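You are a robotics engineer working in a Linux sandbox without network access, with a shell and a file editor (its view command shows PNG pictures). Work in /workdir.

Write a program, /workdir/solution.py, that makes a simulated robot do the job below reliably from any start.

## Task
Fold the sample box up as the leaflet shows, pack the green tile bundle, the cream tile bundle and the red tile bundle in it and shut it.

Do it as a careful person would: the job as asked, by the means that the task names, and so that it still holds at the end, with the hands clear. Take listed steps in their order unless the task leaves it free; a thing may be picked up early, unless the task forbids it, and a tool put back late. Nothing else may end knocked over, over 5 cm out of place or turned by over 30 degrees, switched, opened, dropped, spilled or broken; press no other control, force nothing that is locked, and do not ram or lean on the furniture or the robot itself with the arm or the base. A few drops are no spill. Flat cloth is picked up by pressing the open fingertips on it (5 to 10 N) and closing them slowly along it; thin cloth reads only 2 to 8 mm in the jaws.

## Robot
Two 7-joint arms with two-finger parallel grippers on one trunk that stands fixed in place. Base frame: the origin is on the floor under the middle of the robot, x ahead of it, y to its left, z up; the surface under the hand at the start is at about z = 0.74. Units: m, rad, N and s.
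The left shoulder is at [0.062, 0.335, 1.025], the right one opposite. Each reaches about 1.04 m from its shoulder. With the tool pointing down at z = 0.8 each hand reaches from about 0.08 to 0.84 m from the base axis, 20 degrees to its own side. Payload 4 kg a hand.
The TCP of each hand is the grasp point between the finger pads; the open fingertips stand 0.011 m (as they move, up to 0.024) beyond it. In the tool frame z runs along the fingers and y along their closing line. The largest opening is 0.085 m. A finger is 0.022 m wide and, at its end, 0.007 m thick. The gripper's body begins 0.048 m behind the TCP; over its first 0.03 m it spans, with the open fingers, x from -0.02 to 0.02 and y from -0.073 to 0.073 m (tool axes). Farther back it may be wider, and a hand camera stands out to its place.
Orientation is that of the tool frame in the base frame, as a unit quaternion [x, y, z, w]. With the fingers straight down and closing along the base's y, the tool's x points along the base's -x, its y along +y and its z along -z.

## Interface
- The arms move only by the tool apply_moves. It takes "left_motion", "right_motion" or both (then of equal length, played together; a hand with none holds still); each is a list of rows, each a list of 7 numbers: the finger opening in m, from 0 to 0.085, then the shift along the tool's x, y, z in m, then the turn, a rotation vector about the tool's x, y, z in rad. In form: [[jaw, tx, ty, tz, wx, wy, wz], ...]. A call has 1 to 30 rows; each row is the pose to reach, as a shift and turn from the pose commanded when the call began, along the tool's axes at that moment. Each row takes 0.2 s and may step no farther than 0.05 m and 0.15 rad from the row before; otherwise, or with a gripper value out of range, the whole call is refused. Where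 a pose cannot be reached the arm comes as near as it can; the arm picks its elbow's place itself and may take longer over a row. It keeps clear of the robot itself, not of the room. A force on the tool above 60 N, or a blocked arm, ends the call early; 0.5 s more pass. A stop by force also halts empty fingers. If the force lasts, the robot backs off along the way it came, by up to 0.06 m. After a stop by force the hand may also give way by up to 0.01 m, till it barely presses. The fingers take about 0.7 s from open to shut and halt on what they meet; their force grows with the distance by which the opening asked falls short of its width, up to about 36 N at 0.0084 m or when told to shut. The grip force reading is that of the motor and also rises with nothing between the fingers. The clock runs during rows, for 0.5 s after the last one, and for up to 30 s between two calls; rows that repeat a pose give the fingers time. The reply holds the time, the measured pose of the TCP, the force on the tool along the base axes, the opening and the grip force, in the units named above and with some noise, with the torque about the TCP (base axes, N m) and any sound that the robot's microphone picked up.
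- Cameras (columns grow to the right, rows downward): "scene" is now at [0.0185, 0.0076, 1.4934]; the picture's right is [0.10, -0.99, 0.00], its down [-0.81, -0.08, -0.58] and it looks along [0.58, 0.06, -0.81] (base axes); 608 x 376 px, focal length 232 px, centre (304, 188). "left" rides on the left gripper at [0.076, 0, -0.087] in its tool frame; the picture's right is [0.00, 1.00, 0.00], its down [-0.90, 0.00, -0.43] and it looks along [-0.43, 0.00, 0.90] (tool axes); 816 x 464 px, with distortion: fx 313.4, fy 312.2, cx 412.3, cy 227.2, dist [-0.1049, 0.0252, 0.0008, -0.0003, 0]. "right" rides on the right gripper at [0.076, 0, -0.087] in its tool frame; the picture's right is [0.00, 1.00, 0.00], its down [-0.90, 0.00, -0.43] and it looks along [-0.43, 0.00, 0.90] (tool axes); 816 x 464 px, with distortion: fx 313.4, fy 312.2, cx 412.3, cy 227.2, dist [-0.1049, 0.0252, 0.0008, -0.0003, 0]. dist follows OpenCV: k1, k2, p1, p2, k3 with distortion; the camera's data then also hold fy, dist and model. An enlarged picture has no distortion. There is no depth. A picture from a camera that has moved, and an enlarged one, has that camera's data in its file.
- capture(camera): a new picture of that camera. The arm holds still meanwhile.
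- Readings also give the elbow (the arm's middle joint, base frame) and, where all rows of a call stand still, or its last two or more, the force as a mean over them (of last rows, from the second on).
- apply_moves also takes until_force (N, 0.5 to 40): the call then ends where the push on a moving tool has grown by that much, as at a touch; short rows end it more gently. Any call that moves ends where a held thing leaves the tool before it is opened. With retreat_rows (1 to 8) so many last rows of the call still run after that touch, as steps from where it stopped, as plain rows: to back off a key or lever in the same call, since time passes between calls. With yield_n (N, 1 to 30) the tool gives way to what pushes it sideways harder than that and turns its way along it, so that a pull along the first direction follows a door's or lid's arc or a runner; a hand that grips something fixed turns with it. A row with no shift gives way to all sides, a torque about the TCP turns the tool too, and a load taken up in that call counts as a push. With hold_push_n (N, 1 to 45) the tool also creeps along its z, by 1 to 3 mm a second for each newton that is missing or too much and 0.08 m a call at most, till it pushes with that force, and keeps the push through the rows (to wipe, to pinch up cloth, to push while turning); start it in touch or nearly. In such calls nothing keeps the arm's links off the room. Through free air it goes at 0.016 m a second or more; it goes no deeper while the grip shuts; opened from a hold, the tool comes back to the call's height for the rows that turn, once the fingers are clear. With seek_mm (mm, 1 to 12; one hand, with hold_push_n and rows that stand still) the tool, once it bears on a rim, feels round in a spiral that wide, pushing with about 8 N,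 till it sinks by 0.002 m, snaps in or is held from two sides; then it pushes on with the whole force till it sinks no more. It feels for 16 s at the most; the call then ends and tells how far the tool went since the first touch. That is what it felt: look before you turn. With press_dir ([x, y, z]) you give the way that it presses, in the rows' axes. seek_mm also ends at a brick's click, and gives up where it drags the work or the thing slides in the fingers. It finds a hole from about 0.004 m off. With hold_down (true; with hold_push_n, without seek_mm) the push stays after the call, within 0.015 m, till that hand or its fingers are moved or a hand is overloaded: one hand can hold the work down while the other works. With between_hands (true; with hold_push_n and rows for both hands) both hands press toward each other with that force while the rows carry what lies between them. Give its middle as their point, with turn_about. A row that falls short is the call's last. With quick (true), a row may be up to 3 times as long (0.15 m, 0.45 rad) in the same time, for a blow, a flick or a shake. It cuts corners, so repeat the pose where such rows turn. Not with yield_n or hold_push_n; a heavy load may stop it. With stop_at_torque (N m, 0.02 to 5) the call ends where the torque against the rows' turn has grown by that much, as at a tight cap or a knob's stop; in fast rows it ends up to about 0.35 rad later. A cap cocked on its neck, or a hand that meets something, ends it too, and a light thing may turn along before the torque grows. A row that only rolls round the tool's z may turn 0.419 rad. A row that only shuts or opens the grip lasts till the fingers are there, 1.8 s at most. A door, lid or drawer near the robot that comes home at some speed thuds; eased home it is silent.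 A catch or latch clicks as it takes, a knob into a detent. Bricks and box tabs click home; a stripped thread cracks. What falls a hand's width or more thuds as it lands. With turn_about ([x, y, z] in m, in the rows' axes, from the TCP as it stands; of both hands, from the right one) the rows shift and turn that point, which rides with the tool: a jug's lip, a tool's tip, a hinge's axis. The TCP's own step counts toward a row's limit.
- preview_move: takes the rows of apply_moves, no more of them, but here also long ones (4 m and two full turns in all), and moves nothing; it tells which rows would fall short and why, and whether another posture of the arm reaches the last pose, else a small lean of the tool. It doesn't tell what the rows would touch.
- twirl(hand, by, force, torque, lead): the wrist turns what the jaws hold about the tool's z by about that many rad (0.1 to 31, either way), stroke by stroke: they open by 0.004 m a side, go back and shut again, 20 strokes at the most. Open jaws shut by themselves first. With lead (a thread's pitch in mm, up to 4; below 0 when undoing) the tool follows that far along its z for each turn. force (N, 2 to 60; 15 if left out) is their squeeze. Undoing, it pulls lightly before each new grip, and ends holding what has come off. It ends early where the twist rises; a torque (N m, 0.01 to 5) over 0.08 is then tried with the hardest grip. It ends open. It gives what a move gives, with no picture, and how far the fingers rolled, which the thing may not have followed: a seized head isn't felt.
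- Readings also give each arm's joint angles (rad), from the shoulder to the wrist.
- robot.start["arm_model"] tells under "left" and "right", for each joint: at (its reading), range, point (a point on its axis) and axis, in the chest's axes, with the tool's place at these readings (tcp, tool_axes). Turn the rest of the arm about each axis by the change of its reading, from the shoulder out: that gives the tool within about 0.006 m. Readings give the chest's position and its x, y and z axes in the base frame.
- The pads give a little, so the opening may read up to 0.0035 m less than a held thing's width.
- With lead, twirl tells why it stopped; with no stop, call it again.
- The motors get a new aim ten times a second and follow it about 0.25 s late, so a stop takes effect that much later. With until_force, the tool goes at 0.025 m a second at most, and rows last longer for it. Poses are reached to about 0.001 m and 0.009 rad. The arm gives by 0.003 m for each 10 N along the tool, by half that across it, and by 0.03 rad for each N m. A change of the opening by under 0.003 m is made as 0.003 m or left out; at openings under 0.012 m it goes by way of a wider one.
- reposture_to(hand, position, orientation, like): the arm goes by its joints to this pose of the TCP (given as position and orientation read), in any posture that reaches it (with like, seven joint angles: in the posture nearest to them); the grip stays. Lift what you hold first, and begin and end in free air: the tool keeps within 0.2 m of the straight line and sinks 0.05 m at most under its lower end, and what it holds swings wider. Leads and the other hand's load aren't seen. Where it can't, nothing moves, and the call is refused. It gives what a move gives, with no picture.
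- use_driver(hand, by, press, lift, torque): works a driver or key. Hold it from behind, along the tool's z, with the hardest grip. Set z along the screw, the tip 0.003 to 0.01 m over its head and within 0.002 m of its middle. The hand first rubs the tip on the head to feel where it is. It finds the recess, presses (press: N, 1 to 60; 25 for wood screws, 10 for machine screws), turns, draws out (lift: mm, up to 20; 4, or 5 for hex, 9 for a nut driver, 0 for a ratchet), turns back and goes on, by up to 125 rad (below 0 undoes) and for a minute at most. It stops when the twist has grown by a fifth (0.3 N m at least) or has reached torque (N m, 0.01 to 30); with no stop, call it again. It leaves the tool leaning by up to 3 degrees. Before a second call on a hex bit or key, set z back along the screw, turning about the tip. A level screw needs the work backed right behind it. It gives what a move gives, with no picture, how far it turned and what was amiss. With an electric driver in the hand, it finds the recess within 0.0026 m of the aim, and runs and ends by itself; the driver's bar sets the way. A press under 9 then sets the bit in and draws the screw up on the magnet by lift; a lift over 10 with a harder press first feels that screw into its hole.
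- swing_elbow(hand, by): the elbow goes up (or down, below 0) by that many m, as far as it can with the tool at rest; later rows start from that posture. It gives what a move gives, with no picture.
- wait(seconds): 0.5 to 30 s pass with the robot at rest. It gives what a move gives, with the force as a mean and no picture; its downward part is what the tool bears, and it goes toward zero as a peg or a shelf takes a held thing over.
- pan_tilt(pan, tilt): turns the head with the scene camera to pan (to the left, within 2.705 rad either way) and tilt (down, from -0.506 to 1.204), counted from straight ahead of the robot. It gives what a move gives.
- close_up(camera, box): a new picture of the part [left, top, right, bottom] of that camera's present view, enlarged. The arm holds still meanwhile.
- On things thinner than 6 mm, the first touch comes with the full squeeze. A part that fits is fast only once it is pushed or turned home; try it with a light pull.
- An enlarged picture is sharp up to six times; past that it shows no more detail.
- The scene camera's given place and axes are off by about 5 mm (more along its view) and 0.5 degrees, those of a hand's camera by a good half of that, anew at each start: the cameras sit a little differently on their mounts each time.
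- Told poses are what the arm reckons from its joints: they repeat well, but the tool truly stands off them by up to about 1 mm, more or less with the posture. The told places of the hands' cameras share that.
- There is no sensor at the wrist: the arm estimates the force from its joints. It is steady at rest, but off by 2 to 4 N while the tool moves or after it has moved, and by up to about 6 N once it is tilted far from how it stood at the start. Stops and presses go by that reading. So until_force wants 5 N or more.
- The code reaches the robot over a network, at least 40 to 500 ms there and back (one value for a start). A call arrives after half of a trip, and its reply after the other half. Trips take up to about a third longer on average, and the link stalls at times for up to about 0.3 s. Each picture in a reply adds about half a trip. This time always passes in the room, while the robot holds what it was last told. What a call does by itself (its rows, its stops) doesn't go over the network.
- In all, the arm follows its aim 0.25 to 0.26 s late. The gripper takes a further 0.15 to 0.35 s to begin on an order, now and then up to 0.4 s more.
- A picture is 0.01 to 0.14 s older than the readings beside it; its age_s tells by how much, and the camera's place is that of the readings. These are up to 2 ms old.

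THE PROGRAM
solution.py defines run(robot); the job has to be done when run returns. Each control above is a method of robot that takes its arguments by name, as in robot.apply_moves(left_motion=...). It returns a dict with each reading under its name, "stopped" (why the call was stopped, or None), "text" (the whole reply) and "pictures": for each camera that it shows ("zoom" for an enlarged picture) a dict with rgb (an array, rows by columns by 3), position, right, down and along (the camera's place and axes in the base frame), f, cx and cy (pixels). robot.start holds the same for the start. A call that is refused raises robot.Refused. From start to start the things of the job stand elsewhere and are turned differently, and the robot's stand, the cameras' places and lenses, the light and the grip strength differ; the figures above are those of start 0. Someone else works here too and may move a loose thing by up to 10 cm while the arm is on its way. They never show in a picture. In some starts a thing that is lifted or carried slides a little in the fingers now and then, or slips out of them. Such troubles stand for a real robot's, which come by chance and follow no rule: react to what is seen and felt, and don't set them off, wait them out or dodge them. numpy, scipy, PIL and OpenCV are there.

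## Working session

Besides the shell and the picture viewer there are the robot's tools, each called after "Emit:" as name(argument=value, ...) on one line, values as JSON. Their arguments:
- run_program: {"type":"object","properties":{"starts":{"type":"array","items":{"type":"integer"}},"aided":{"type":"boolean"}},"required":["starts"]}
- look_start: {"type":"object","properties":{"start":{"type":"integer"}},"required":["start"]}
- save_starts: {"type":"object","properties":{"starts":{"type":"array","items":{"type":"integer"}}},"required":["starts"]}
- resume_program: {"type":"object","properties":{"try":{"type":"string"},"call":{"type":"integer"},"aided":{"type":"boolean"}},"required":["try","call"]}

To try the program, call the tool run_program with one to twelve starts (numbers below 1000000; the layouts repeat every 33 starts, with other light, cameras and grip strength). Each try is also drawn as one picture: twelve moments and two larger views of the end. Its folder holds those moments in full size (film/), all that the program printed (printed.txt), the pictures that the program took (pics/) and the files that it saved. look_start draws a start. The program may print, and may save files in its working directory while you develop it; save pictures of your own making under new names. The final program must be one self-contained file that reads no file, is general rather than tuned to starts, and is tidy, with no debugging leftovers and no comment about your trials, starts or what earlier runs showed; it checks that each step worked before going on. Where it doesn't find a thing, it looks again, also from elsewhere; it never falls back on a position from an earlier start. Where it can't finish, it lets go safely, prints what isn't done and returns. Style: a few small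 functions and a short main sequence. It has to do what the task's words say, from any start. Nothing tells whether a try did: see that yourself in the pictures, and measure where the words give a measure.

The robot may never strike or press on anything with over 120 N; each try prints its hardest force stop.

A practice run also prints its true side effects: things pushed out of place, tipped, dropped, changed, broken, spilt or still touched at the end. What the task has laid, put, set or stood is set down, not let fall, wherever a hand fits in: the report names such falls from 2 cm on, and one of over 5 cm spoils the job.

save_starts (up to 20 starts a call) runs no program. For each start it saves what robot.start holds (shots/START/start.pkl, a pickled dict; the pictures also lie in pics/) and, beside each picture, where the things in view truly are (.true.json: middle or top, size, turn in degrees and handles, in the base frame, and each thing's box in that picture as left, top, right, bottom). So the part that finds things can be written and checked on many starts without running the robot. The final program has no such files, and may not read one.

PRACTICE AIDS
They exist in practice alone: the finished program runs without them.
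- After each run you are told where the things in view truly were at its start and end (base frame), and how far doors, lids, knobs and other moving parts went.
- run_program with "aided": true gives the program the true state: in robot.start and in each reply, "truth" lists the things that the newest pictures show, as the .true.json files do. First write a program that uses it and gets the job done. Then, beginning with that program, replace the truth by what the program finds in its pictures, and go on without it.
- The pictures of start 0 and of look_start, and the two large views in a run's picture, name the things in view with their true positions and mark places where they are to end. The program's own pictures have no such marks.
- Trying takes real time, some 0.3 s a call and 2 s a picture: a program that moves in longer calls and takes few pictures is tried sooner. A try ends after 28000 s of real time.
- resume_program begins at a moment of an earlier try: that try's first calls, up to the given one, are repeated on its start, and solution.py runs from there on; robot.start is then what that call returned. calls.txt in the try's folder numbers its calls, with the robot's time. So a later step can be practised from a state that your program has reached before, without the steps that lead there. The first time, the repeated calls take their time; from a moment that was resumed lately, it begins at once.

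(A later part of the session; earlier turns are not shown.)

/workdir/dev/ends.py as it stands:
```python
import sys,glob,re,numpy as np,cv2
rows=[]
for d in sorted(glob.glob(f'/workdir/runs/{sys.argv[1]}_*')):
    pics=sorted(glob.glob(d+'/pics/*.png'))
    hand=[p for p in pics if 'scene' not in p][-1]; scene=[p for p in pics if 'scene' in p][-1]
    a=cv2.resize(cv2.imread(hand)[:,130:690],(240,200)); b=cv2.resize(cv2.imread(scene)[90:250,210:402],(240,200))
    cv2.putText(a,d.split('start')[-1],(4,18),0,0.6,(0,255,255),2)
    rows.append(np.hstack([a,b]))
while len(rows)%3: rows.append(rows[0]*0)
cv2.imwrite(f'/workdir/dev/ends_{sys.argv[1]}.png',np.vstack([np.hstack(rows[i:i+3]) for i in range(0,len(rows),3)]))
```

```bash
cd /workdir && python dev/ends.py 074 && head -c 1500 runs/074_start146/calls.txt; echo; echo ...; grep -n -i -E "stop|force|left the|slip" runs/074_start146/calls.txt | head -40; echo; tail -110 runs/074_start146/calls.txt | cut -c1-200; ls runs/074_start146/pics | grep png | tail -40
```

```text
1 1.2 s pan_tilt
2 5.9 s apply_moves
3 7.4 s apply_moves
4 7.6 s capture
5 10.7 s apply_moves
6 10.9 s capture
7 12.3 s apply_moves
8 14.0 s apply_moves
9 15.7 s apply_moves
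10 18.8 s apply_moves
11 20.6 s apply_moves
12 22.1 s apply_moves
13 23.1 s apply_moves
14 24.2 s apply_moves
15 24.5 s capture
16 27.0 s apply_moves
17 27.2 s capture
18 28.7 s apply_moves
19 30.4 s apply_moves
20 32.1 s apply_moves
21 34.0 s apply_moves
22 35.8 s apply_moves
23 37.3 s apply_moves
24 38.4 s apply_moves
25 39.5 s apply_moves
26 39.7 s capture
27 40.8 s apply_moves
28 44.5 s apply_moves
29 46.8 s apply_moves
30 47.0 s capture
31 48.3 s apply_moves
32 50.0 s apply_moves
33 51.7 s apply_moves
34 54.2 s apply_moves
35 56.0 s apply_moves
36 57.9 s apply_moves
37 59.0 s apply_moves
38 60.6 s apply_moves
39 60.8 s capture
40 62.0 s apply_moves
41 65.2 s apply_moves
42 65.4 s capture
43 69.8 s apply_moves
44 70.0 s capture
45 70.3 s capture
46 72.6 s apply_moves
47 74.5 s apply_moves
48 79.8 s apply_moves
49 81.5 s apply_moves
50 82.6 s apply_moves
51 84.4 s apply_moves
52 84.6 s capture
53 85.0 s capture
54 87.2 s apply_moves
55 89.1 s apply_moves
56 94.0 s apply_moves
57 95.7 s apply_moves
58 96.6 s apply_moves
59 97.7 s apply_moves
60 97.8 s capture
61 98.2 s capture
62 103.6 s apply_moves
63 105.5 s apply_moves
64 109.5 s apply_moves
65 110.8 s apply_moves
66 111.7 s apply_moves
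67 112.6 s apply_moves
68 117.7 s apply_moves
69 122.4 s wait
70 126.7 s apply_moves
71 129.7 s apply_moves
72 130.
...

179 426.1 s apply_moves
180 429.6 s apply_moves
181 433.0 s apply_moves
182 436.7 s wait
183 440.2 s apply_moves
184 442.9 s apply_moves
185 444.5 s apply_moves
186 448.1 s apply_moves
187 451.4 s apply_moves
188 455.1 s wait
189 458.6 s apply_moves
190 461.3 s apply_moves
191 463.5 s apply_moves
192 467.0 s apply_moves
193 470.9 s apply_moves
194 474.6 s wait
195 479.2 s apply_moves
196 481.2 s apply_moves
197 482.3 s apply_moves
198 484.6 s apply_moves
199 486.3 s apply_moves
200 488.5 s apply_moves
201 494.9 s apply_moves
202 507.6 s wait
203 510.3 s apply_moves
204 512.1 s apply_moves
205 515.2 s apply_moves
206 521.5 s apply_moves
207 534.2 s wait
208 536.9 s apply_moves
209 538.1 s apply_moves
210 540.3 s apply_moves
211 541.7 s apply_moves
212 546.4 s apply_moves
213 546.6 s capture
214 549.3 s apply_moves
215 549.5 s capture
216 550.9 s apply_moves
217 552.6 s apply_moves
218 554.3 s apply_moves
219 560.8 s apply_moves
220 562.5 s apply_moves
221 564.0 s apply_moves
222 565.3 s apply_moves
223 566.4 s apply_moves
224 566.6 s capture
225 570.9 s apply_moves
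226 571.1 s capture
227 572.6 s apply_moves
228 574.4 s apply_moves
229 576.0 s apply_moves
230 582.8 s apply_moves
231 584.6 s apply_moves
232 586.3 s apply_moves
233 587.8 s apply_moves
234 589.0 s apply_moves
235 590.1 s apply_moves
236 590.3 s capture
237 593.8 s apply_moves
238 594.0 s capture
239 599.1 s apply_moves
240 602.6 s apply_moves
241 602.8 s capture
242 604.3 s apply_moves
243 606.0 s apply_moves
244 607.7 s apply_moves
245 611.2 s apply_moves
246 612.9 s wait
247 614.8 s apply_moves
248 618.8 s apply_moves
249 619.0 s capture
250 620.2 s apply_moves
251 623.6 s apply_moves
252 623.8 s capture
253 627.4 s apply_moves
254 627.6 s capture
255 629.1 s apply_moves
256 630.8 s apply_moves
257 632.6 s apply_moves
258 639.3 s apply_moves
259 641.0 s apply_moves
260 643.0 s apply_moves
261 644.8 s apply_moves
262 646.7 s apply_moves
263 646.9 s capture
264 650.6 s apply_moves
265 653.7 s apply_moves
266 655.0 s apply_moves
267 658.8 s apply_moves
268 660.3 s apply_moves
269 662.6 s apply_moves
270 667.3 s apply_moves
271 678.0 s wait
272 682.9 s apply_moves
273 689.6 s apply_moves
274 691.7 s apply_moves
275 698.0 s apply_moves
276 699.5 s apply_moves
277 700.8 s apply_moves
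278 704.6 s apply_moves
279 706.8 s apply_moves
280 708.7 s apply_moves
281 709.8 s apply_moves
282 711.8 s apply_moves
283 722.5 s wait
284 724.4 s apply_moves
285 725.6 s apply_moves
286 726.5 s apply_moves
287 730.8 s apply_moves
288 731.0 s capture
000_left.png
000_right.png
000_scene.png
005_scene.png
007_left.png
018_left.png
021_left.png
032_left.png
037_right.png
048_right.png
052_scene.png
054_left.png
055_right.png
064_left.png
065_right.png
074_left.png
075_right.png
255_scene.png
257_left.png
266_left.png
268_left.png
279_left.png
281_left.png
284_right.png
293_right.png
296_scene.png
298_right.png
307_right.png
334_scene.png
```

```bash
cd /workdir && cat src/3_tiles.py
```

```text
# ---------------------------------------------------------------- Tiles


def tile_grip(hand, place, box=None):
    """The open hand round a tile; it leans back as far as it must to reach it."""
    spot = np.array([*place[:2], TABLE_Z])
    outwards = unit((spot - SHOULDER[hand]) * [1, 1, 0])
    ways = [np.array([np.cos(turn), np.sin(turn), 0]) for turn in place[2] + np.pi / 2 * np.arange(4)]
    if box and in_tray(box, place):
        from_middle = spot - box.origin
        ways = sorted(ways, key=lambda way: -abs(way @ from_middle))[:2]
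        spot[2] += 2 * HALF
    ahead = max(ways, key=lambda way: way @ outwards)
    for lean in range(0, 46, 5):
        grip = Pose.of(spot + max(7, 2 + 11 * sin(lean)) * UP, ahead * sin(lean) - UP * cos(lean), ahead, 74)
        if max(stretch(hand, grip), stretch(hand, grip.back(90))) < -10:
            break
    return grip


def in_tray(box, place):
    return max(abs(box.local([*place[:2], 0])[:2])) < 75


def hover_over_tile(arms, table, colour, box):
    """Brings a hand over a tile and looks at it from there till it lies right under it; returns that hand."""
    for _ in range(7):
        guess = table.tiles[colour]
        hand = "left" if guess[1] > 0 else "right"
        if box and in_tray(box, guess):
            hand = min(SIDE, key=lambda name: np.linalg.norm(arms.aim[name].tip[:2] - guess[:2]))
        other, = set(SIDE) - {hand}
        if abs(arms.aim[other].tip[1]) < 590:
            step_aside(arms, other)
        if arms.is_flipped(hand):
            step_aside(arms, hand)
        above = tile_grip(hand, guess, box).back(90)
        arms.go(hand, above.raised(100), above)
        place, clearness = fit_tile(arms.look(hand), colour, guess)
        log(arms, f"{colour} {place} {clearness:.2f}")
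        if clearness < 0.1 or table.nearest_other(colour, place) < 30:
            table.survey([colour])
            continue
        table.tiles[colour] = place
        if np.linalg.norm(place[:2] - guess[:2]) < 20:
            return hand
    raise Trouble(f"can't get a good look at the {colour} tile bundle")


def grasp_tile(arms, hand, grip):
    """Takes a tile by two opposite sides; if that fails, the hand goes back up, open."""
    arms.go(hand, grip.back(70), grip.back(25))
    if not arms.go(hand, grip, until_force=12):
        closed = Pose(grip.tip, grip.axes, 38)
        arms.go(hand, Pose(grip.tip, grip.axes, 56), closed, closed, closed, closed)
        log(arms, f"grasped {arms.width(hand):.1f}")
        if abs(arms.width(hand) - TILE + 1) < 4:
            return True
    arms.go(hand, *[arms.aim[hand].opened(grip.jaw)] * 3, grip.back(90))
    return False


def set_down(arms, hand, goal):
    """Lowers a held tile till it stands, lets go of it and rises."""
    arms.go(hand, goal.moved(-2 * UP), until_force=10, carrying=True)
    free = arms.measured(hand)
    arms.go(hand, *[Pose(free.tip + UP, free.axes, TILE + 10)] * 4)
    lift_clear(arms, hand, height=97)


def carry_tile(arms, hand, goal, box):
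    """Carries a tile low over the table, and higher over the box, and sets it down; returns where it was left."""
    start = arms.aim[hand]

    def at(share):
        tip = start.tip + share * (goal.tip - start.tip)
        lift = np.interp(outside_box(box, tip), [50, 90], [64, 26]) if box else 26
        return Pose(tip + lift * UP, goal.axes, goal.jaw)

    way = [at(share) for share in np.linspace(0, 1, 2 + int(np.linalg.norm(goal.tip - start.tip) / 25))]
    if arms.go(hand, Pose(way[0].tip, start.axes, start.jaw), *way, goal.moved(24 * UP), step=26, carrying=True):
        log(arms, f"carry stopped {arms.width(hand):.1f}")
        arms.wait(1)
        goal = arms.aim[hand].moved(UP * (goal.tip[2] - arms.aim[hand].tip[2]))
    if arms.width(hand) > TILE - 5:
        set_down(arms, hand, goal)
    else:
        lift_clear(arms, hand, height=97)
    return np.array([*goal.tip[:2], np.arctan2(goal.axes[1, 1], goal.axes[0, 1])])


def move_tile(arms, table, colour, is_placed, destination, box=None):
    """Moves a tile till it is seen to lie well; destination gives the hand's pose for setting it down."""
    for _ in range(12):
        hand = hover_over_tile(arms, table, colour, box)
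        if is_placed(table.tiles[colour]):
            return
        grip = tile_grip(hand, table.tiles[colour], box)
        goal = destination(hand, Pose(grip.tip, grip.axes, 38))
        if grasp_tile(arms, hand, grip):
            table.tiles[colour] = carry_tile(arms, hand, goal, box)
    raise Trouble(f"the {colour} tile bundle could not be moved")


def parking(table, colour, hand, grip, room):
    """The grip at a free spot that has enough room; a near one that is easy to reach is best."""
    def effort(spot):
        above = Pose([*spot, TABLE_Z + 180], TOOL_DOWN, 0)
        return np.linalg.norm(spot - grip.tip[:2]) + 10 * max(0, stretch(hand, above))

    spots = [np.array([x, y * SIDE[hand]]) for x in np.arange(table.edge + 70, 830, 15) for y in range(200, 560, 15)]
    for spot in sorted(spots, key=effort):
        if table.map.is_flat(spot) and table.nearest_other(colour, spot) > 105 and room(spot) > 15:
            return Pose([*spot, grip.tip[2]], grip.axes, grip.jaw)
    raise Trouble(f"there is no free spot for the {colour} tile bundle")


def work_room(box, spot):
    """How far a tile at a spot is outside the room that the hands need round the box."""
    a, b, _ = box.local([*spot[:2], 0])
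    return min(outside_blank(box, spot) - 68, max(abs(a) - 112, abs(b - 75) - 475))


def outside_box(box, spot):
    """How far a spot is outside the folded box with its lid laid back."""
    a, b, _ = box.local([*spot[:2], 0])
    return max(abs(a) - 83, abs(b - 121) - 209)


def outside_blank(box, spot):
    return -cv2.pointPolygonTest(OUTLINE[:, :2].astype(np.float32), box.local([*spot[:2], 0])[:2].tolist(), True)


def clear_tiles(arms, table, path):
    """Parks the tiles that lie on the blank's path or in the hands' way; returns whether there were any."""
    def room(spot):
        return min(work_room(path[-1], spot), *[outside_blank(box, spot) - 48 for box in path])

    in_the_way = [colour for colour in TILES if room(table.tiles[colour]) < 0]
    for colour in in_the_way:
        move_tile(arms, table, colour, lambda place: room(place) > 0,
                  lambda hand, grip: parking(table, colour, hand, grip, room))
    return bool(in_the_way)


def pack_tile(arms, table, box, colour):
    """Packs a tile: two lie side by side and the third behind them, clear of where the wings and flap come down."""
    def is_packed(place):
        a, b, _ = box.local([*place[:2], 0])
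        turn = place[2] - box.place[2]
        return max(abs(a), abs(b - 7)) + TILE / 2 * (abs(np.cos(turn)) + abs(np.sin(turn))) < 72

    def destination(hand, grip):
        if grip.axes[2, 2] > -0.999:
            return parking(table, colour, hand, grip, lambda spot: outside_box(box, spot) - 75)
        crosswise = B if hand == hands(box)[0] else -B
        spot, camera = {"green": ((30, -22), A), "cream": ((-30, -22), A), "red": ((0, 41), crosswise)}[colour]
        return box.pose([*spot, 7 + 2 * HALF], camera=camera, jaw=grip.jaw)

    move_tile(arms, table, colour, is_packed, destination, box)


def pack_tiles(arms, table, box):
    table.survey(TILES)
    for colour in TILES:
        pack_tile(arms, table, box, colour)
    step_aside(arms, *SIDE)


# ---------------------------------------------------------------- Bringing the blank to the table's edge


def corner_fingers(box, sides, edge, gap, lift, depth=0.7):
    """A fingertip in a corner at each end of the blank, on its far (1) or near (-1) side."""
    poses = {}
    for hand, side, (a, b), end in zip(hands(box), sides, ((85.5, -153), (80, 305)), (-1, 1)):
        lean = 16 if side > 0 else 0
        spot = np.array([side * (a + lean / 20 + gap), b + end * gap, 6.5 * sin(lean) + lift])
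        spot[2] += np.interp(box.point(spot)[0] - edge, [20, 35], [1.3, -depth])
        poses[hand] = box.pose(spot, A * sin(lean) - UP * cos(lean), -end * B)
    return poses


def next_slide(box, goal, edge):
    """Where to slide the blank next, and from which sides: away from the back, square to the edge, up to the edge."""
    turn = abs(goal.place[2] - box.place[2])
    if turn < 0.05 and abs(goal.place[1] - box.place[1]) < 15:
        return goal, (1, 1) if box.place[0] > goal.place[0] - 10 else (-1, -1)
    front_x, middle_x, lid_x = box.point([(-85, -153, 0), (0, 70, 0), (-80, 305, 0)])[:, 0]
    spare = min(front_x, lid_x) - edge - 50
    if spare > 30:
        return box.shifted(-spare * A), (1, 1)
    x = max(goal.place[0] + 20, middle_x - 90 * turn)
    return Frame(x, *goal.place[1:]), (1, -1) if front_x > lid_x else (-1, 1)


def between(start, goal):
    return [Frame(*(start.place + share * (goal.place - start.place))) for share in np.linspace(0, 1, 11)]


def slide_path(box, goal, edge):
    path = [box]
    while not np.allclose(path[-1].place, goal.place) and len(path) < 50:
        path += between(path[-1], next_slide(path[-1], goal, edge)[0])
    return path + [goal]


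def slide_blank(arms, start, goal, sides, edge, depth):
    """Pushes the blank along with two fingertips that aim a depth below the table top, so as not to ride over it."""
    def through(*places, **options):
        poses = [corner_fingers(box, sides, edge, gap, lift, depth) for box, gap, lift in places]
        arms.move({hand: [pose[hand] for pose in poses] for hand in SIDE}, **options)

    through((start, 15, 90), (start, 15, 9))
    through((start, 15, 0), (start, 0, 0), step=6)
    through(*[(box, 0, 0) for box in between(start, goal)], step=8)
    through((goal, 6, 1), (goal, 8, 70), step=25)
    log(arms, f"slid {sides} {goal.place}")


def look_at_blank(arms, table, guess, sides):
    """Looks at both ends of the blank, and at the table's edge, with the hands; returns the blank's place or None."""
    lift_clear(arms, *SIDE)
    above = corner_fingers(guess, sides, table.edge, 15, 125)
    arms.move({hand: [pose.moved(max(0, 360 - pose.tip[0]) * A)] for hand, pose in above.items()})
    pictures = [arms.look(hand) for hand in SIDE]
    table.note_edge(pictures)
    box, share = fit_blank(pictures, guess)
    log(arms, f"blank {box.place[:2]} {np.degrees(box.place[2]):.1f} {share:.2f} edge {table.edges}")
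    return box if share > 0.6 and np.linalg.norm(box.origin - guess.origin) < 45 else None


def work_place(edge, lid_side):
    """Where the box is folded: just inside the table's edge, or a little over it where that is very far."""
    return Frame(edge + np.interp(edge, [545, 585], [90, 55]), -70 * lid_side, np.pi / 2 * lid_side)


def lay_out_blank(arms, table):
    """Lays the blank along the table's edge with one side over it, so that a finger can get under that side."""
    box = reached = None
    for attempt in range(16):
        box = box or table.survey(TILES, blank_wanted=True)
        goal = reached or work_place(table.edge, box.lid_side)
        if clear_tiles(arms, table, slide_path(box, goal, table.edge)):
            box = None
            continue
        box = look_at_blank(arms, table, box, next_slide(box, goal, table.edge)[1])
        if box and reached and np.all(abs(box.place - reached.place) < [9, 9, 0.025]):
            return reached
        reached = None
        if box:
            goal = work_place(table.edge, box.lid_side)
            target, sides = next_slide(box, goal, table.edge)
            slide_blank(arms, box, target, sides, table.edge, np.interp(attempt, [4, 9], [0.7, 2.7]))
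            box, reached = target, goal if target is goal else None
    raise Trouble("the flat box could not be brought to the table's edge")
```

View /workdir/runs/074_start146/film.png

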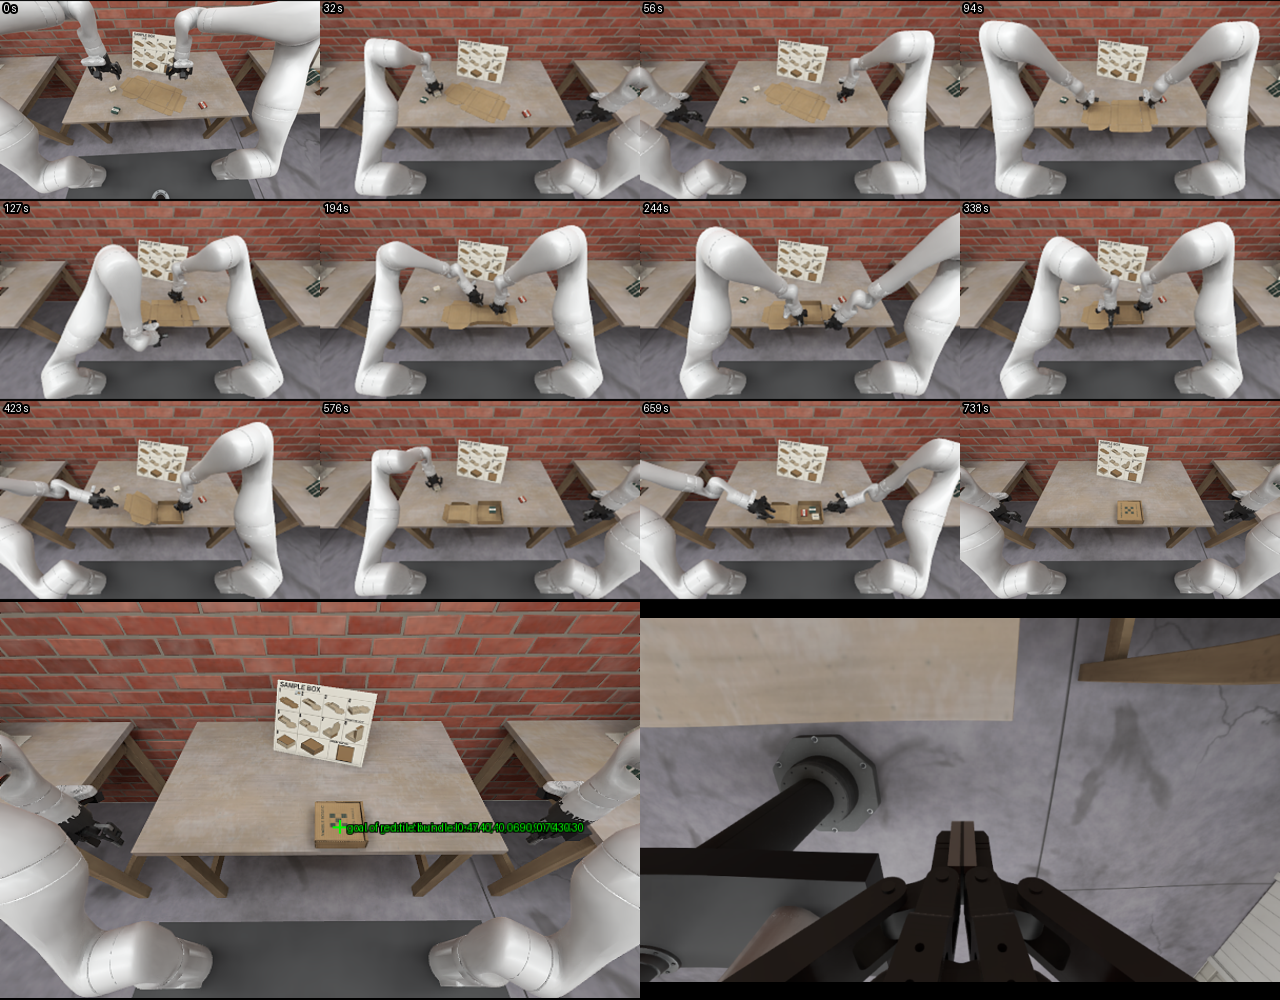

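```bash
cd /workdir && python - <<'E'
import cv2,numpy as np
d='runs/074_start146/pics/'
n=['257_left','266_left','268_left','279_left','281_left','284_right','293_right','298_right','307_right']
ims=[]
for k in n:
    im=cv2.resize(cv2.imread(d+k+'.png'),(490,278)); cv2.putText(im,k,(5,20),0,0.7,(0,255,255),2); ims.append(im)
cv2.imwrite('dev/m146.png',np.vstack([np.hstack(ims[i:i+3]) for i in (0,3,6)]))
E
cat src/1_move.py | sed -n 30,330p; cat src/dbg.py; cat build.sh
```

```text
# Colours, as weights on brightness, warmth and redness.
CARD = (0.0, 1.0, 0.5)
TILES = {"green": (-0.03, 0.45, -2.0), "cream": (0.55, -0.15, -0.3), "red": (0.0, -0.7, 1.5)}


class Trouble(Exception):
    """A step that could not be done."""


def unit(v):
    v = np.asarray(v, float)
    return v / np.linalg.norm(v)


def sin(deg):
    return np.sin(np.radians(deg))


def cos(deg):
    return np.cos(np.radians(deg))


def tan(deg):
    return np.tan(np.radians(deg))


def rising(out, angle):
    """The way a panel points that lay along `out` and has been folded up by an angle."""
    return out * cos(angle) + UP * sin(angle)


def finger_reach(jaw):
    """How far the fingertips stand beyond the TCP at an opening."""
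    return np.sqrt(57.5 ** 2 - (jaw / 2 - 5.5) ** 2) - 33.2


# ---------------------------------------------------------------- Moving


class Pose:
    """A hand: the point between its fingertips, its axes and its opening."""

    def __init__(self, tip, axes, jaw):
        self.tip, self.axes, self.jaw = np.asarray(tip, float), axes, float(jaw)

    @classmethod
    def of(cls, tip, along, camera, jaw=0.0):
        z = unit(along)
        x = unit(camera - z * np.dot(camera, z))
        return cls(tip, np.column_stack([x, np.cross(z, x), z]), jaw)

    @property
    def tcp(self):
        return self.tip - self.axes[:, 2] * finger_reach(self.jaw)

    def moved(self, by):
        return Pose(self.tip + by, self.axes, self.jaw)

    def back(self, by):
        return self.moved(-by * self.axes[:, 2])

    def raised(self, height):
        return self.moved(UP * (TABLE_Z + height - self.tip[2]))

    def opened(self, jaw):
        """The same TCP with another opening."""
        return Pose(self.tcp + self.axes[:, 2] * finger_reach(jaw), self.axes, jaw)


def stretch(hand, pose):
    """How much longer the arm would have to be to take a pose."""
    return np.linalg.norm(pose.tcp - HAND * pose.axes[:, 2] - SHOULDER[hand]) - ARM


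def reachable(hand, pose):
    """A pose, leant outwards about its TCP if the arm is too short for it as it is."""
    if stretch(hand, pose) <= 0:
        return pose
    line, along = pose.tcp - SHOULDER[hand], pose.axes[:, 2]
    distance = np.linalg.norm(line)
    allowed = np.arccos(min(1, (distance ** 2 + HAND ** 2 - ARM ** 2) / (2 * HAND * distance)))
    lean = Rotation.from_rotvec((np.arccos(along @ line / distance) - allowed) * unit(np.cross(along, line)))
    return Pose(pose.tcp + lean.apply(pose.tip - pose.tcp), lean.as_matrix() @ pose.axes, pose.jaw)


def lean_and_spin(axes, near):
    """Axes as a lean from straight down and a spin about the vertical, taken nearest to a given spin."""
    pivot = np.cross(-UP, axes[:, 2])
    size = np.linalg.norm(pivot)
    lean = pivot * (np.arctan2(size, -axes[2, 2]) / size if size > 1e-9 else 0.0)
    x = Rotation.from_rotvec(-lean).apply(axes[:, 0])
    return np.array([lean[0], lean[1], near + (np.arctan2(x[1], x[0]) - near + np.pi) % (2 * np.pi) - np.pi])


def axes_from(turn):
    return (Rotation.from_rotvec([turn[0], turn[1], 0]) * Rotation.from_rotvec([0, 0, turn[2]])).as_matrix() @ TOOL_DOWN


class Arms:
    """Moves the hands through poses in the base frame (mm), keeping track of what was commanded."""

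    def __init__(self, robot):
        self.robot, self.reply = robot, robot.start
        self.aim, self.spin, self.clicks = {}, {}, 0
        for hand in SIDE:
            self.aim[hand] = self.measured(hand, min(OPEN, self.width(hand)))
            reach = self.aim[hand].tip - SHOULDER[hand]
            self.spin[hand] = np.arctan2(reach[1], reach[0]) - SIDE[hand] * self.reply[hand + "_joint angles"][6]

    def width(self, hand):
        return 1000 * self.reply[hand + "_gripper_width"]

    def measured(self, hand, jaw=None):
        jaw = self.aim[hand].jaw if jaw is None else jaw
        axes = Rotation.from_quat(self.reply[hand + "_orientation"]).as_matrix()
        return Pose(1000 * np.array(self.reply[hand + "_position"]) + axes[:, 2] * finger_reach(jaw), axes, jaw)

    def rows(self, hand, way, step, turn):
        """Cuts a way into short rows; the hand spins the way round that its wrist allows."""
        here, rows = self.aim[hand], []
        start = lean_and_spin(here.axes, self.spin[hand])
        for goal in [reachable(hand, pose) for pose in way]:
            end = lean_and_spin(goal.axes, -0.45 * SIDE[hand])
            angle = 1.06 * np.linalg.norm(end - start)
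            length = np.linalg.norm(goal.tcp - here.tcp) + 12 * angle
            count = max(1, int(np.ceil(max(length / step, angle / turn) - 1e-6)))
            for k in np.arange(1, count + 1) / count:
                between = start + k * (end - start)
                jaw = here.jaw + k * (goal.jaw - here.jaw)
                rows.append((Pose(here.tip + k * (goal.tip - here.tip), axes_from(between), jaw), between[2]))
            here, start = goal, end
        return rows

    def send(self, rows, **options):
        before = dict(self.aim)
        for hand, part in rows.items():
            base = before[hand]
            options[hand + "_motion"] = [
                [pose.jaw / 1000, *(base.axes.T @ (pose.tcp - base.tcp) / 1000).tolist(),
                 *Rotation.from_matrix(base.axes.T @ pose.axes).as_rotvec().tolist()] for pose, _ in part]
        self.reply = self.robot.apply_moves(**options)
        for hand, part in rows.items():
            self.aim[hand], self.spin[hand] = part[-1]
        self.clicks += self.reply["text"].count("click")
        stopped = self.reply["stopped"]
        short = [hand for hand in rows if hand + " hand out of reach" in self.reply["text"]]
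        if stopped and "on the row's line" in stopped:
            for hand in rows:
                end = self.aim[hand]
                way = unit(end.tip - before[hand].tip)
                self.aim[hand] = end.moved(way * (np.dot(self.measured(hand).tip - end.tip, way) + 1))
        elif stopped:
            self.aim = {hand: self.measured(hand) for hand in SIDE}
        log(self, None if stopped or short else False)
        for hand in short:
            if np.linalg.norm(self.measured(hand).tip - self.aim[hand].tip) > 3:
                self.aim[hand] = self.measured(hand)
                raise Trouble(f"the {hand} hand can't reach its place")
        return stopped

    def move(self, ways, step=45.0, turn=0.145, carrying=False, **options):
        """Plays the ways of one or both hands together; returns why it stopped early, if it did."""
        rows = {hand: self.rows(hand, way, step, turn) for hand, way in ways.items()}
        count = max(map(len, rows.values()))
        rows = {hand: part + part[-1:] * (count - len(part)) for hand, part in rows.items()}
        first = 0
        while first < count:
            last = min(count, first + 30)
            for hand, part in rows.items():
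                swing = [Rotation.from_matrix(self.aim[hand].axes.T @ p.axes).magnitude() for p, _ in part[first:last]]
                last = min([last] + [first + k for k, angle in enumerate(swing) if angle > 2.7])
            aims = dict(self.aim)
            stopped = self.send({hand: part[first:last] for hand, part in rows.items()}, **options)
            if stopped and "left the tool" in stopped and not carrying:
                first += int(re.search(r"row (\d+)", self.reply["text"]).group(1))
                rest = {hand: [pose for pose, _ in part[min(first, count - 1):]] for hand, part in rows.items()}
                return self.move({**{hand: [aim] for hand, aim in aims.items()}, **rest}, step, turn, **options)
            if stopped and not carrying and "until_force" not in options:
                raise Trouble(f"a hand was stopped: {stopped}")
            if stopped:
                return stopped
            first = last
        return None

    def go(self, hand, *way, **options):
        return self.move({hand: way}, **options)

    def is_flipped(self, hand):
        """Whether an arm's shoulder or wrist is bent over backwards."""
        joints = self.reply[hand + "_joint angles"]
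        return min(joints[1], joints[5]) < 0

    def reposture(self, hand, pose, joints):
        self.reply = self.robot.reposture_to(hand=hand, position=(pose.tcp / 1000).tolist(), like=joints,
                                             orientation=Rotation.from_matrix(pose.axes).as_quat().tolist())
        self.aim[hand], self.spin[hand] = pose, lean_and_spin(pose.axes, 0)[2]
        log(self, f"! unflipped {self.reply[hand + '_joint angles']} {notes(self.reply)}")

    def wait(self, seconds):
        self.reply = self.robot.wait(seconds=seconds)

    def look(self, camera):
        return self.robot.capture(camera=camera)["pictures"][camera]


class Frame:
    """The box's own axes: a across it, away from the robot, b towards the lid, z up from the table (mm)."""

    def __init__(self, x, y, heading):
        self.place = np.array([x, y, heading], float)
        b = np.array([np.cos(heading), np.sin(heading), 0.0])
        self.lid_side = 1 if b[1] > 0 else -1
        self.axes = np.column_stack([self.lid_side * np.cross(b, UP), b, UP])
        self.origin = np.array([x, y, TABLE_Z])

    def point(self, p):
        return self.origin + np.asarray(p, float) @ self.axes.T

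    def shifted(self, by):
        return Frame(*self.point(by)[:2], self.place[2])

    def local(self, p):
        return (np.asarray(p, float) - self.origin) @ self.axes

    def pose(self, p, along=(0, 0, -1), camera=(1, 0, 0), jaw=0.0):
        """The hand with its fingertips at p, pointing along a way, with its camera to one side."""
        return Pose.of(self.point(p), self.axes @ along, self.axes @ camera, jaw)


def hands(box):
    """The hand at the front wall's end of the box and the one at the lid's end."""
    return ("right", "left") if box.lid_side > 0 else ("left", "right")


def lift_clear(arms, *names, height=110.0):
    low = [hand for hand in names if arms.aim[hand].tip[2] < TABLE_Z + height - 1]
    if low:
        arms.move({hand: [arms.aim[hand].raised(height)] for hand in low})


def step_aside(arms, *names):
    """Takes hands off to the sides, out of the head camera's view, and their arms into the usual posture."""
    lift_clear(arms, *names, height=100)
    aside = {hand: Pose.of([340, 600 * SIDE[hand], TABLE_Z + 140], -UP, A, arms.aim[hand].jaw) for hand in names}
    for hand in filter(arms.is_flipped, names):
        arms.reposture(hand, aside[hand], ASIDE_JOINTS)
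    arms.move({hand: [pose] for hand, pose in aside.items()})


def press(arms, hand, box, spot, along=-UP, camera=A, depth=12.0):
    """Holds the card down with a fingertip; the arm gives outwards under load, so it aims inwards."""
    touch = box.pose(spot, along, camera)
    arms.go(hand, touch.raised(max(80.0, arms.aim[hand].tip[2] - TABLE_Z)), touch.moved(7 * UP))
    inwards = unit((SHOULDER[hand] - touch.tip) * [1, 1, 0])
    arms.go(hand, touch, touch.moved(depth * (0.37 * inwards - UP)), step=4)


def release(arms, hand, height=90.0):
    here = arms.measured(hand)
    arms.go(hand, here.moved(2 * UP), here.moved(10 * UP), step=3)
    arms.go(hand, here.raised(height))


def feel(arms, hand, pose, way, reach=14.0):
    """Goes to a pose and on along a way till something holds the finger back; returns how far it got."""
    for beyond in np.arange(1.0, reach, 3.0):
        arms.go(hand, pose.moved(beyond * way), step=5)
        got = np.dot(arms.measured(hand).tip - pose.tip, way)
        if got < beyond - 2.0:
            log(arms, f"felt {got:.1f}")
            return got
    raise Trouble("the card's edge is not where it should be")


def pinch(arms, hand, ready, grip, what, thickness=2 * HALF):
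    """Goes from an open pose clear of a panel to a grip on it, and checks what the fingers hold."""
    for _ in range(3):
        arms.go(hand, ready, ready, ready)
        arms.go(hand, grip.opened(ready.jaw), step=30)
        arms.go(hand, *[grip.opened(jaw) for jaw in np.arange(ready.jaw - 16, 6, -16)], grip, grip, grip, grip)
        if arms.width(hand) > thickness + 2:
            arms.go(hand, grip, grip, grip)
        log(arms, f"pinched {what} {arms.width(hand):.1f}")
        if thickness - 1.8 < arms.width(hand) < thickness + 3:
            return
        arms.go(hand, *[grip.opened(ready.jaw)] * 4)
    raise Trouble(f"the {what} is not between the fingers")


def let_go(arms, hand, jaw=36.0, height=100.0):
    here = arms.measured(hand)
    arms.go(hand, here.opened(jaw / 2), here.opened(jaw), here.opened(jaw), here.opened(jaw))
    lift_clear(arms, hand, height=height)


np.set_printoptions(precision=1, suppress=True, linewidth=200)
SH={'right side':'RS','left side':'LS','front wall':'FW','wall top':'WT','inner wall':'IW','back wall':'BW','lid':'LID','lid flap':'FL','right lid wing':'RW','left lid wing':'LW','right front ear':'RFE','left front ear':'LFE','right back ear':'RBE','left back ear':'LBE'}
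LAST={}
def truth(r): return {t['name'].replace('sample box ',''):t for t in r.get('truth',[])}
def notes(r):
    keys=('time_s','left_','right_','chest','head','left joints','right joints')
    return ' | '.join(l for l in r['text'].split('\n') if not l.startswith(keys))
LOGF=[]
def say(*a):
    if not LOGF: LOGF.append(open('log.txt','w'))
    print(*a,file=LOGF[0],flush=True)
def log(arms,tag):
    r=arms.reply
    if not tag:
        for h in SIDE:
            j=np.array(r[h+'_joint angles'])
            if (j[1]<0.25 or j[5]<0.12 or abs(j[4])>1.5 or max(abs(j[[0,2,4,6]]))>2.7) and np.abs(j-LAST.get(h,9)).max()>0.3: LAST[h]=j; say('   J',round(r['time_s']),h,np.round(j,2).tolist(),arms.aim[h].tip.astype(int))
    if tag is False:
        if 'heard' in r['text']: say('   ~',round(r['time_s']),notes(r)[:100])
        return
    if tag is None: say('   !',round(r['time_s']),notes(r)[:200]); return
    T=truth(r); s=f"{r['time_s']:.0f} {tag}:"
    for k,t in sorted(T.items()):
        if 'now' in t and abs(t['now']-LAST.get(k,0))>1.6: s+=f" {SH[k]}={t['now']:.0f}"; LAST[k]=t['now']
    if 'sample box' in T:
        b=T['sample box']; p=np.array([1000*b['centre'][0],1000*b['centre'][1],(b['yaw']+270)%360-180,b['tilt']])
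        if np.abs(p-LAST.get('box',0)).max()>1.4: s+=f" @{p.astype(int)}"; LAST['box']=p
    for n in TILES:
        if n+' tile bundle' in T:
            p=1000*np.array(T[n+' tile bundle']['centre'])
            if np.abs(p-LAST.get(n,0)).max()>3: s+=f" {n}@{p.astype(int)}"; LAST[n]=p
    F=[np.linalg.norm(r[h+'_force']) for h in SIDE]
    if max(F)>7: s+=f" F{F[0]:.0f}/{F[1]:.0f}"
    say(s)

import pickle
def _look(self,camera):
    r=self.robot.capture(camera=camera); pic=r['pictures'][camera]
    try:
        with open(f"look_{self.reply['time_s']:06.1f}_{camera}.pkl",'wb') as f: pickle.dump((dict(pic),r.get('truth')),f)
    except Exception as e: say('no dump',e)
    return pic
Arms.look=_look
#!/bin/bash
# build.sh final | build.sh [extra main]
cd /workdir/src
if [ "$1" = final ]; then cat [1-9]_*.py | grep -v '^ *log(' > ../solution.py; else cat [1-9]_*.py dbg.py $@ > ../solution.py; fi
python -m py_compile ../solution.py; python -m pyflakes ../solution.py 2>/dev/null; wc -l ../solution.py
```

View /workdir/dev/m146.png

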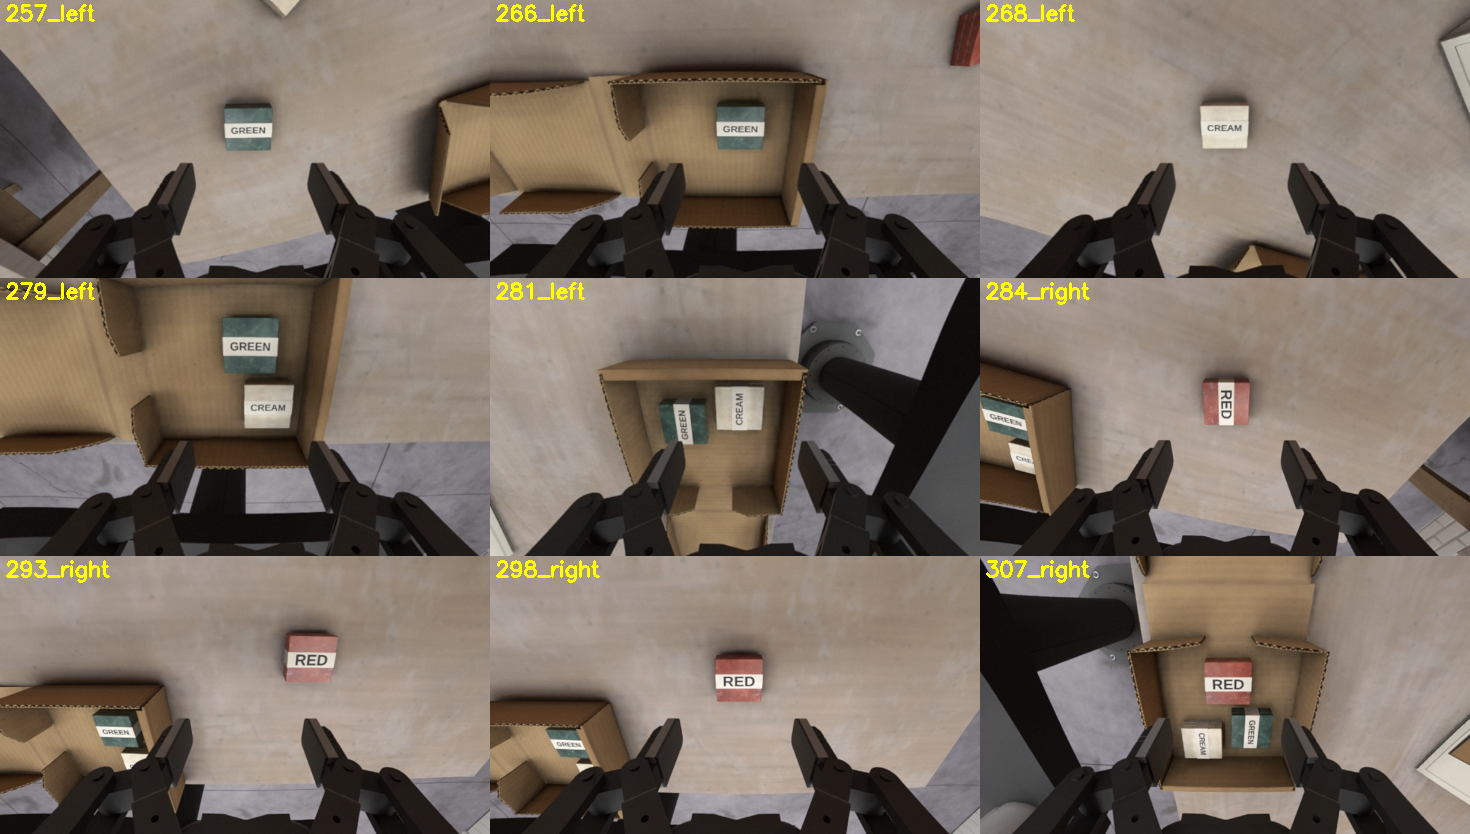

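View /workdir/dev/ends_074.png

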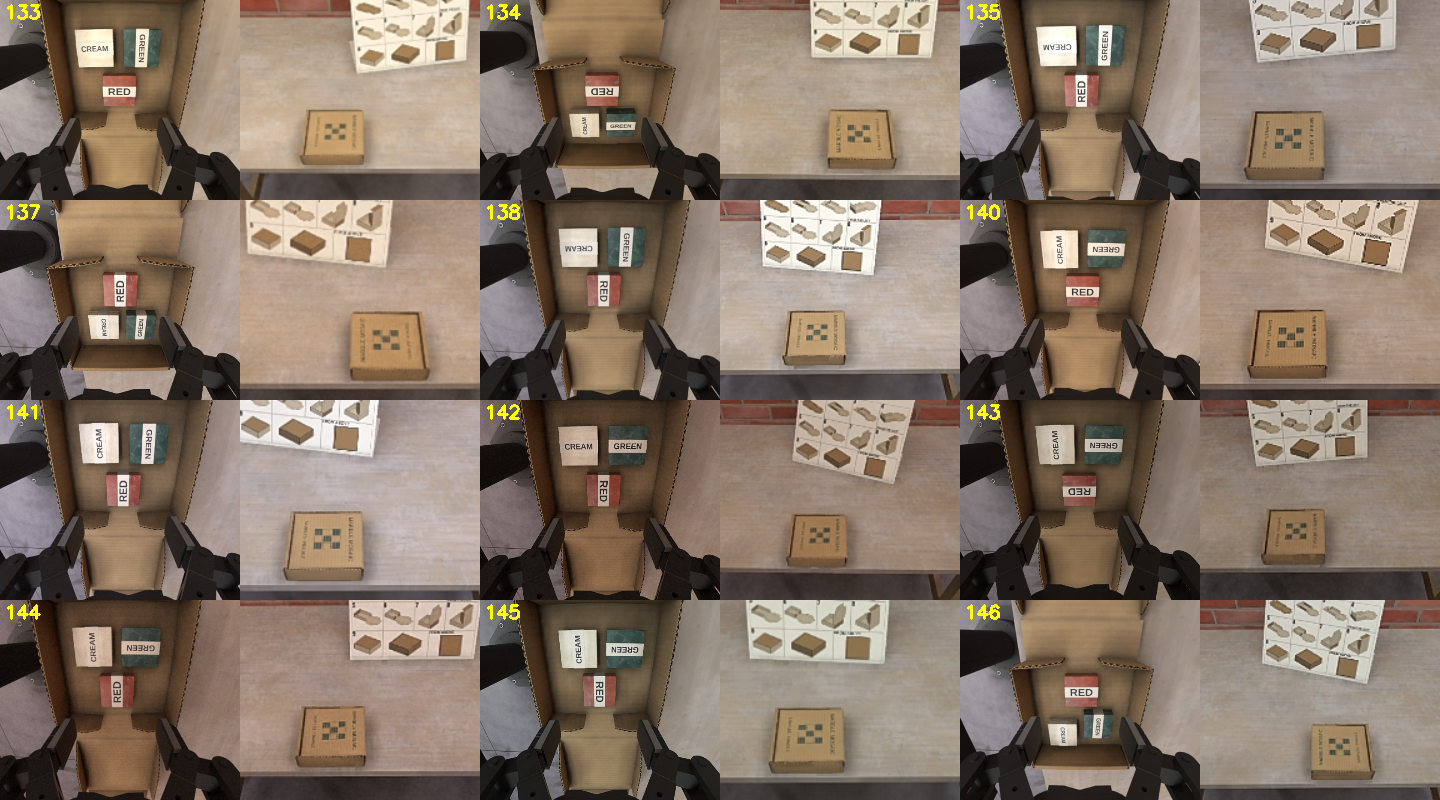

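```bash
cd /workdir && cmp solution.py final_073.py && cat > solution.py <<'E'
def run(robot):
    print(robot.start["text"])
    for t in robot.start.get("truth", []):
        if "tile" in t["name"]:
            print(t["name"], t["centre"], t.get("yaw"), t.get("tilt"))
E
```

```text
(no output)
```

Emit:
resume_program(try="074_start146", call=245, aided=true)

```text
start 146: the program ran to its end; ended at 611 s after 0 calls; force stops 1, the hardest at 60 N; side effects: none; picture: runs/075_start146/film.png
truly, at the start (base frame, m): sample box middle [0.573, -0.029, 0.741], turned -28.0 degrees; green tile bundle middle [0.454, 0.295, 0.749], turned 160.0 degrees; sample box inside top [0.574, -0.028, 0.743], turned -28.0 degrees; cream tile bundle middle [0.651, 0.347, 0.749], turned -151.0 degrees; red tile bundle middle [0.467, -0.336, 0.749], turned 108.0 degrees; sample box front wall middle [0.52, -0.128, 0.741], turned to -0.0 degrees (shut 90.0, open 0.0); sample box wall top middle [0.507, -0.154, 0.741], turned to -0.0 degrees (shut 90.0, open 0.0); sample box inner wall middle [0.494, -0.179, 0.741], turned to -0.0 degrees (shut 90.0, open 0.0); sample box right front ear middle [0.615, -0.179, 0.741], turned to -0.0 degrees (shut 90.0, open 0.0); sample box left front ear middle [0.426, -0.079, 0.741], turned to -0.0 degrees (shut 90.0, open 0.0); sample box right side middle [0.668, -0.079, 0.741], turned to -0.0 degrees (shut 90.0, open 0.0); sample box left side middle [0.478, 0.021, 0.741], turned to -0.0 degrees (shut 90.0, open 0.0); sample box left lid wing middle [0.591, 0.213, 0.741], turned to 0.0 degrees (shut 90.0, open 0.0); sample box left back ear middle [0.531, 0.12, 0.741], turned to 0.0 degrees (shut 90.0,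 open 0.0); sample box back wall middle [0.625, 0.07, 0.741], turned to -0.0 degrees (shut 90.0, open 0.0); sample box right back ear middle [0.72, 0.02, 0.741], turned to 0.0 degrees (shut 90.0, open 0.0)
truly, at the end (base frame, m): sample box middle [0.472, -0.07, 0.741], turned 0.0 degrees; green tile bundle middle [0.5, -0.092, 0.752], turned 179.0 degrees; sample box inside top [0.472, -0.069, 0.743], turned 0.0 degrees; cream tile bundle middle [0.441, -0.11, 0.752], turned 180.0 degrees; red tile bundle middle [0.589, -0.319, 0.749], turned -180.0 degrees; sample box right front ear middle [0.524, -0.154, 0.767], turned to 89.6 degrees (shut 90.0, open 0.0); sample box wall top middle [0.472, -0.154, 0.792], turned to 92.5 degrees (shut 90.0, open 0.0); sample box front wall middle [0.472, -0.157, 0.767], turned to 89.5 degrees (shut 90.0, open 0.0); sample box inner wall middle [0.472, -0.15, 0.767], turned to 86.7 degrees (shut 90.0, open 0.0); sample box left front ear middle [0.42, -0.154, 0.767], turned to 89.6 degrees (shut 90.0, open 0.0); sample box right side middle [0.554, -0.071, 0.767], turned to 89.6 degrees (shut 90.0, open 0.0); sample box left side middle [0.391, -0.07, 0.767], turned to 89.7 degrees (shut 90.0, open 0.0); sample box right back ear middle [0.526, 0.015, 0.767], turned to 85.8 degrees (shut 90.0, open 0.0); sample box left back ear middle [0.42, 0.015, 0.767], turned to 86.0 degrees (shut 90.0, open 0.0); sample box back wall middle [0.473, 0.042, 0.743], turned to 2.5 degrees (shut 90.0, open 0.0); sample box lid flap middle [0.474, 0.241, 0.766], turned to 55.4 degrees (shut 90.0, open 0.0)
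truly, parts that move: sample box front wall turns from 90 (shut) to 0 (open) degrees: -0 at the start, -0 to 90.5 on the way, 89.5 at the end; sample box wall top turns from 90 (shut) to 0 (open) degrees: -0 at the start, -0 to 98.3 on the way, 92.5 at the end; sample box inner wall turns from 90 (shut) to 0 (open) degrees: -0 at the start, -0 to 108.2 on the way, 86.7 at the end; sample box right front ear turns from 90 (shut) to 0 (open) degrees: -0 at the start, -27.9 to 149.4 on the way, 89.6 at the end; sample box left front ear turns from 90 (shut) to 0 (open) degrees: -0 at the start, -34.2 to 149 on the way, 89.6 at the end; sample box right side turns from 90 (shut) to 0 (open) degrees: -0 at the start, -0 to 146.6 on the way, 89.6 at the end; sample box left side turns from 90 (shut) to 0 (open) degrees: -0 at the start, -0.2 to 148.2 on the way, 89.7 at the end; sample box left lid wing turns from 90 (shut) to 0 (open) degrees: 0 at the start, -0.3 to 160.8 on the way, 96.3 at the end
time_s: 611.2
left_position: [0.3413, 0.5987, 0.8934]
left_orientation: [1.0, -0.002, -0.002, 0.001]
left_force: [-1.0, -1.1, -1.1]
left_moment: [0.28, 0.01, 0.04]
left_gripper_width: 0.0749
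left_grip_force: 0.0
left_joint angles: [-0.74, 0.384, 0.033, 1.927, -0.016, 0.834, 0.785]
left_elbow: [0.1731, 0.44, 1.415]
right_position: [0.5625, -0.2534, 0.7965]
right_orientation: [0.708, 0.707, 0.0, 0.002]
right_force: [1.1, 0.2, -0.1]
right_moment: [-0.11, 0.15, -0.2]
right_gripper_width: 0.0382
right_grip_force: 0.1
right_joint angles: [0.052, 0.766, -0.161, 1.609, 0.166, 0.777, 1.283]
right_elbow: [0.3509, -0.3201, 1.3291]
right joints allow a turn about the tool's z of: [5.411, -2.443]
chest position: [0.0001, -0.0, 1.0249]
chest axes: [[1.0, -0.0001, 0.0], [0.0001, 1.0, -0.0001], [0.0, 0.0001, 1.0]]
head pan, tilt: [-0.002, 0.918]
stops so far: 1, the hardest at 60 N
stopped in row 15 (right hand): the held thing left the tool; the commanded pose is now the measured one
green tile bundle [0.5, -0.092, 0.752] 179.0 0
cream tile bundle [0.441, -0.11, 0.752] 180.0 0
red tile bundle [0.589, -0.319, 0.749] -180.0 0
```

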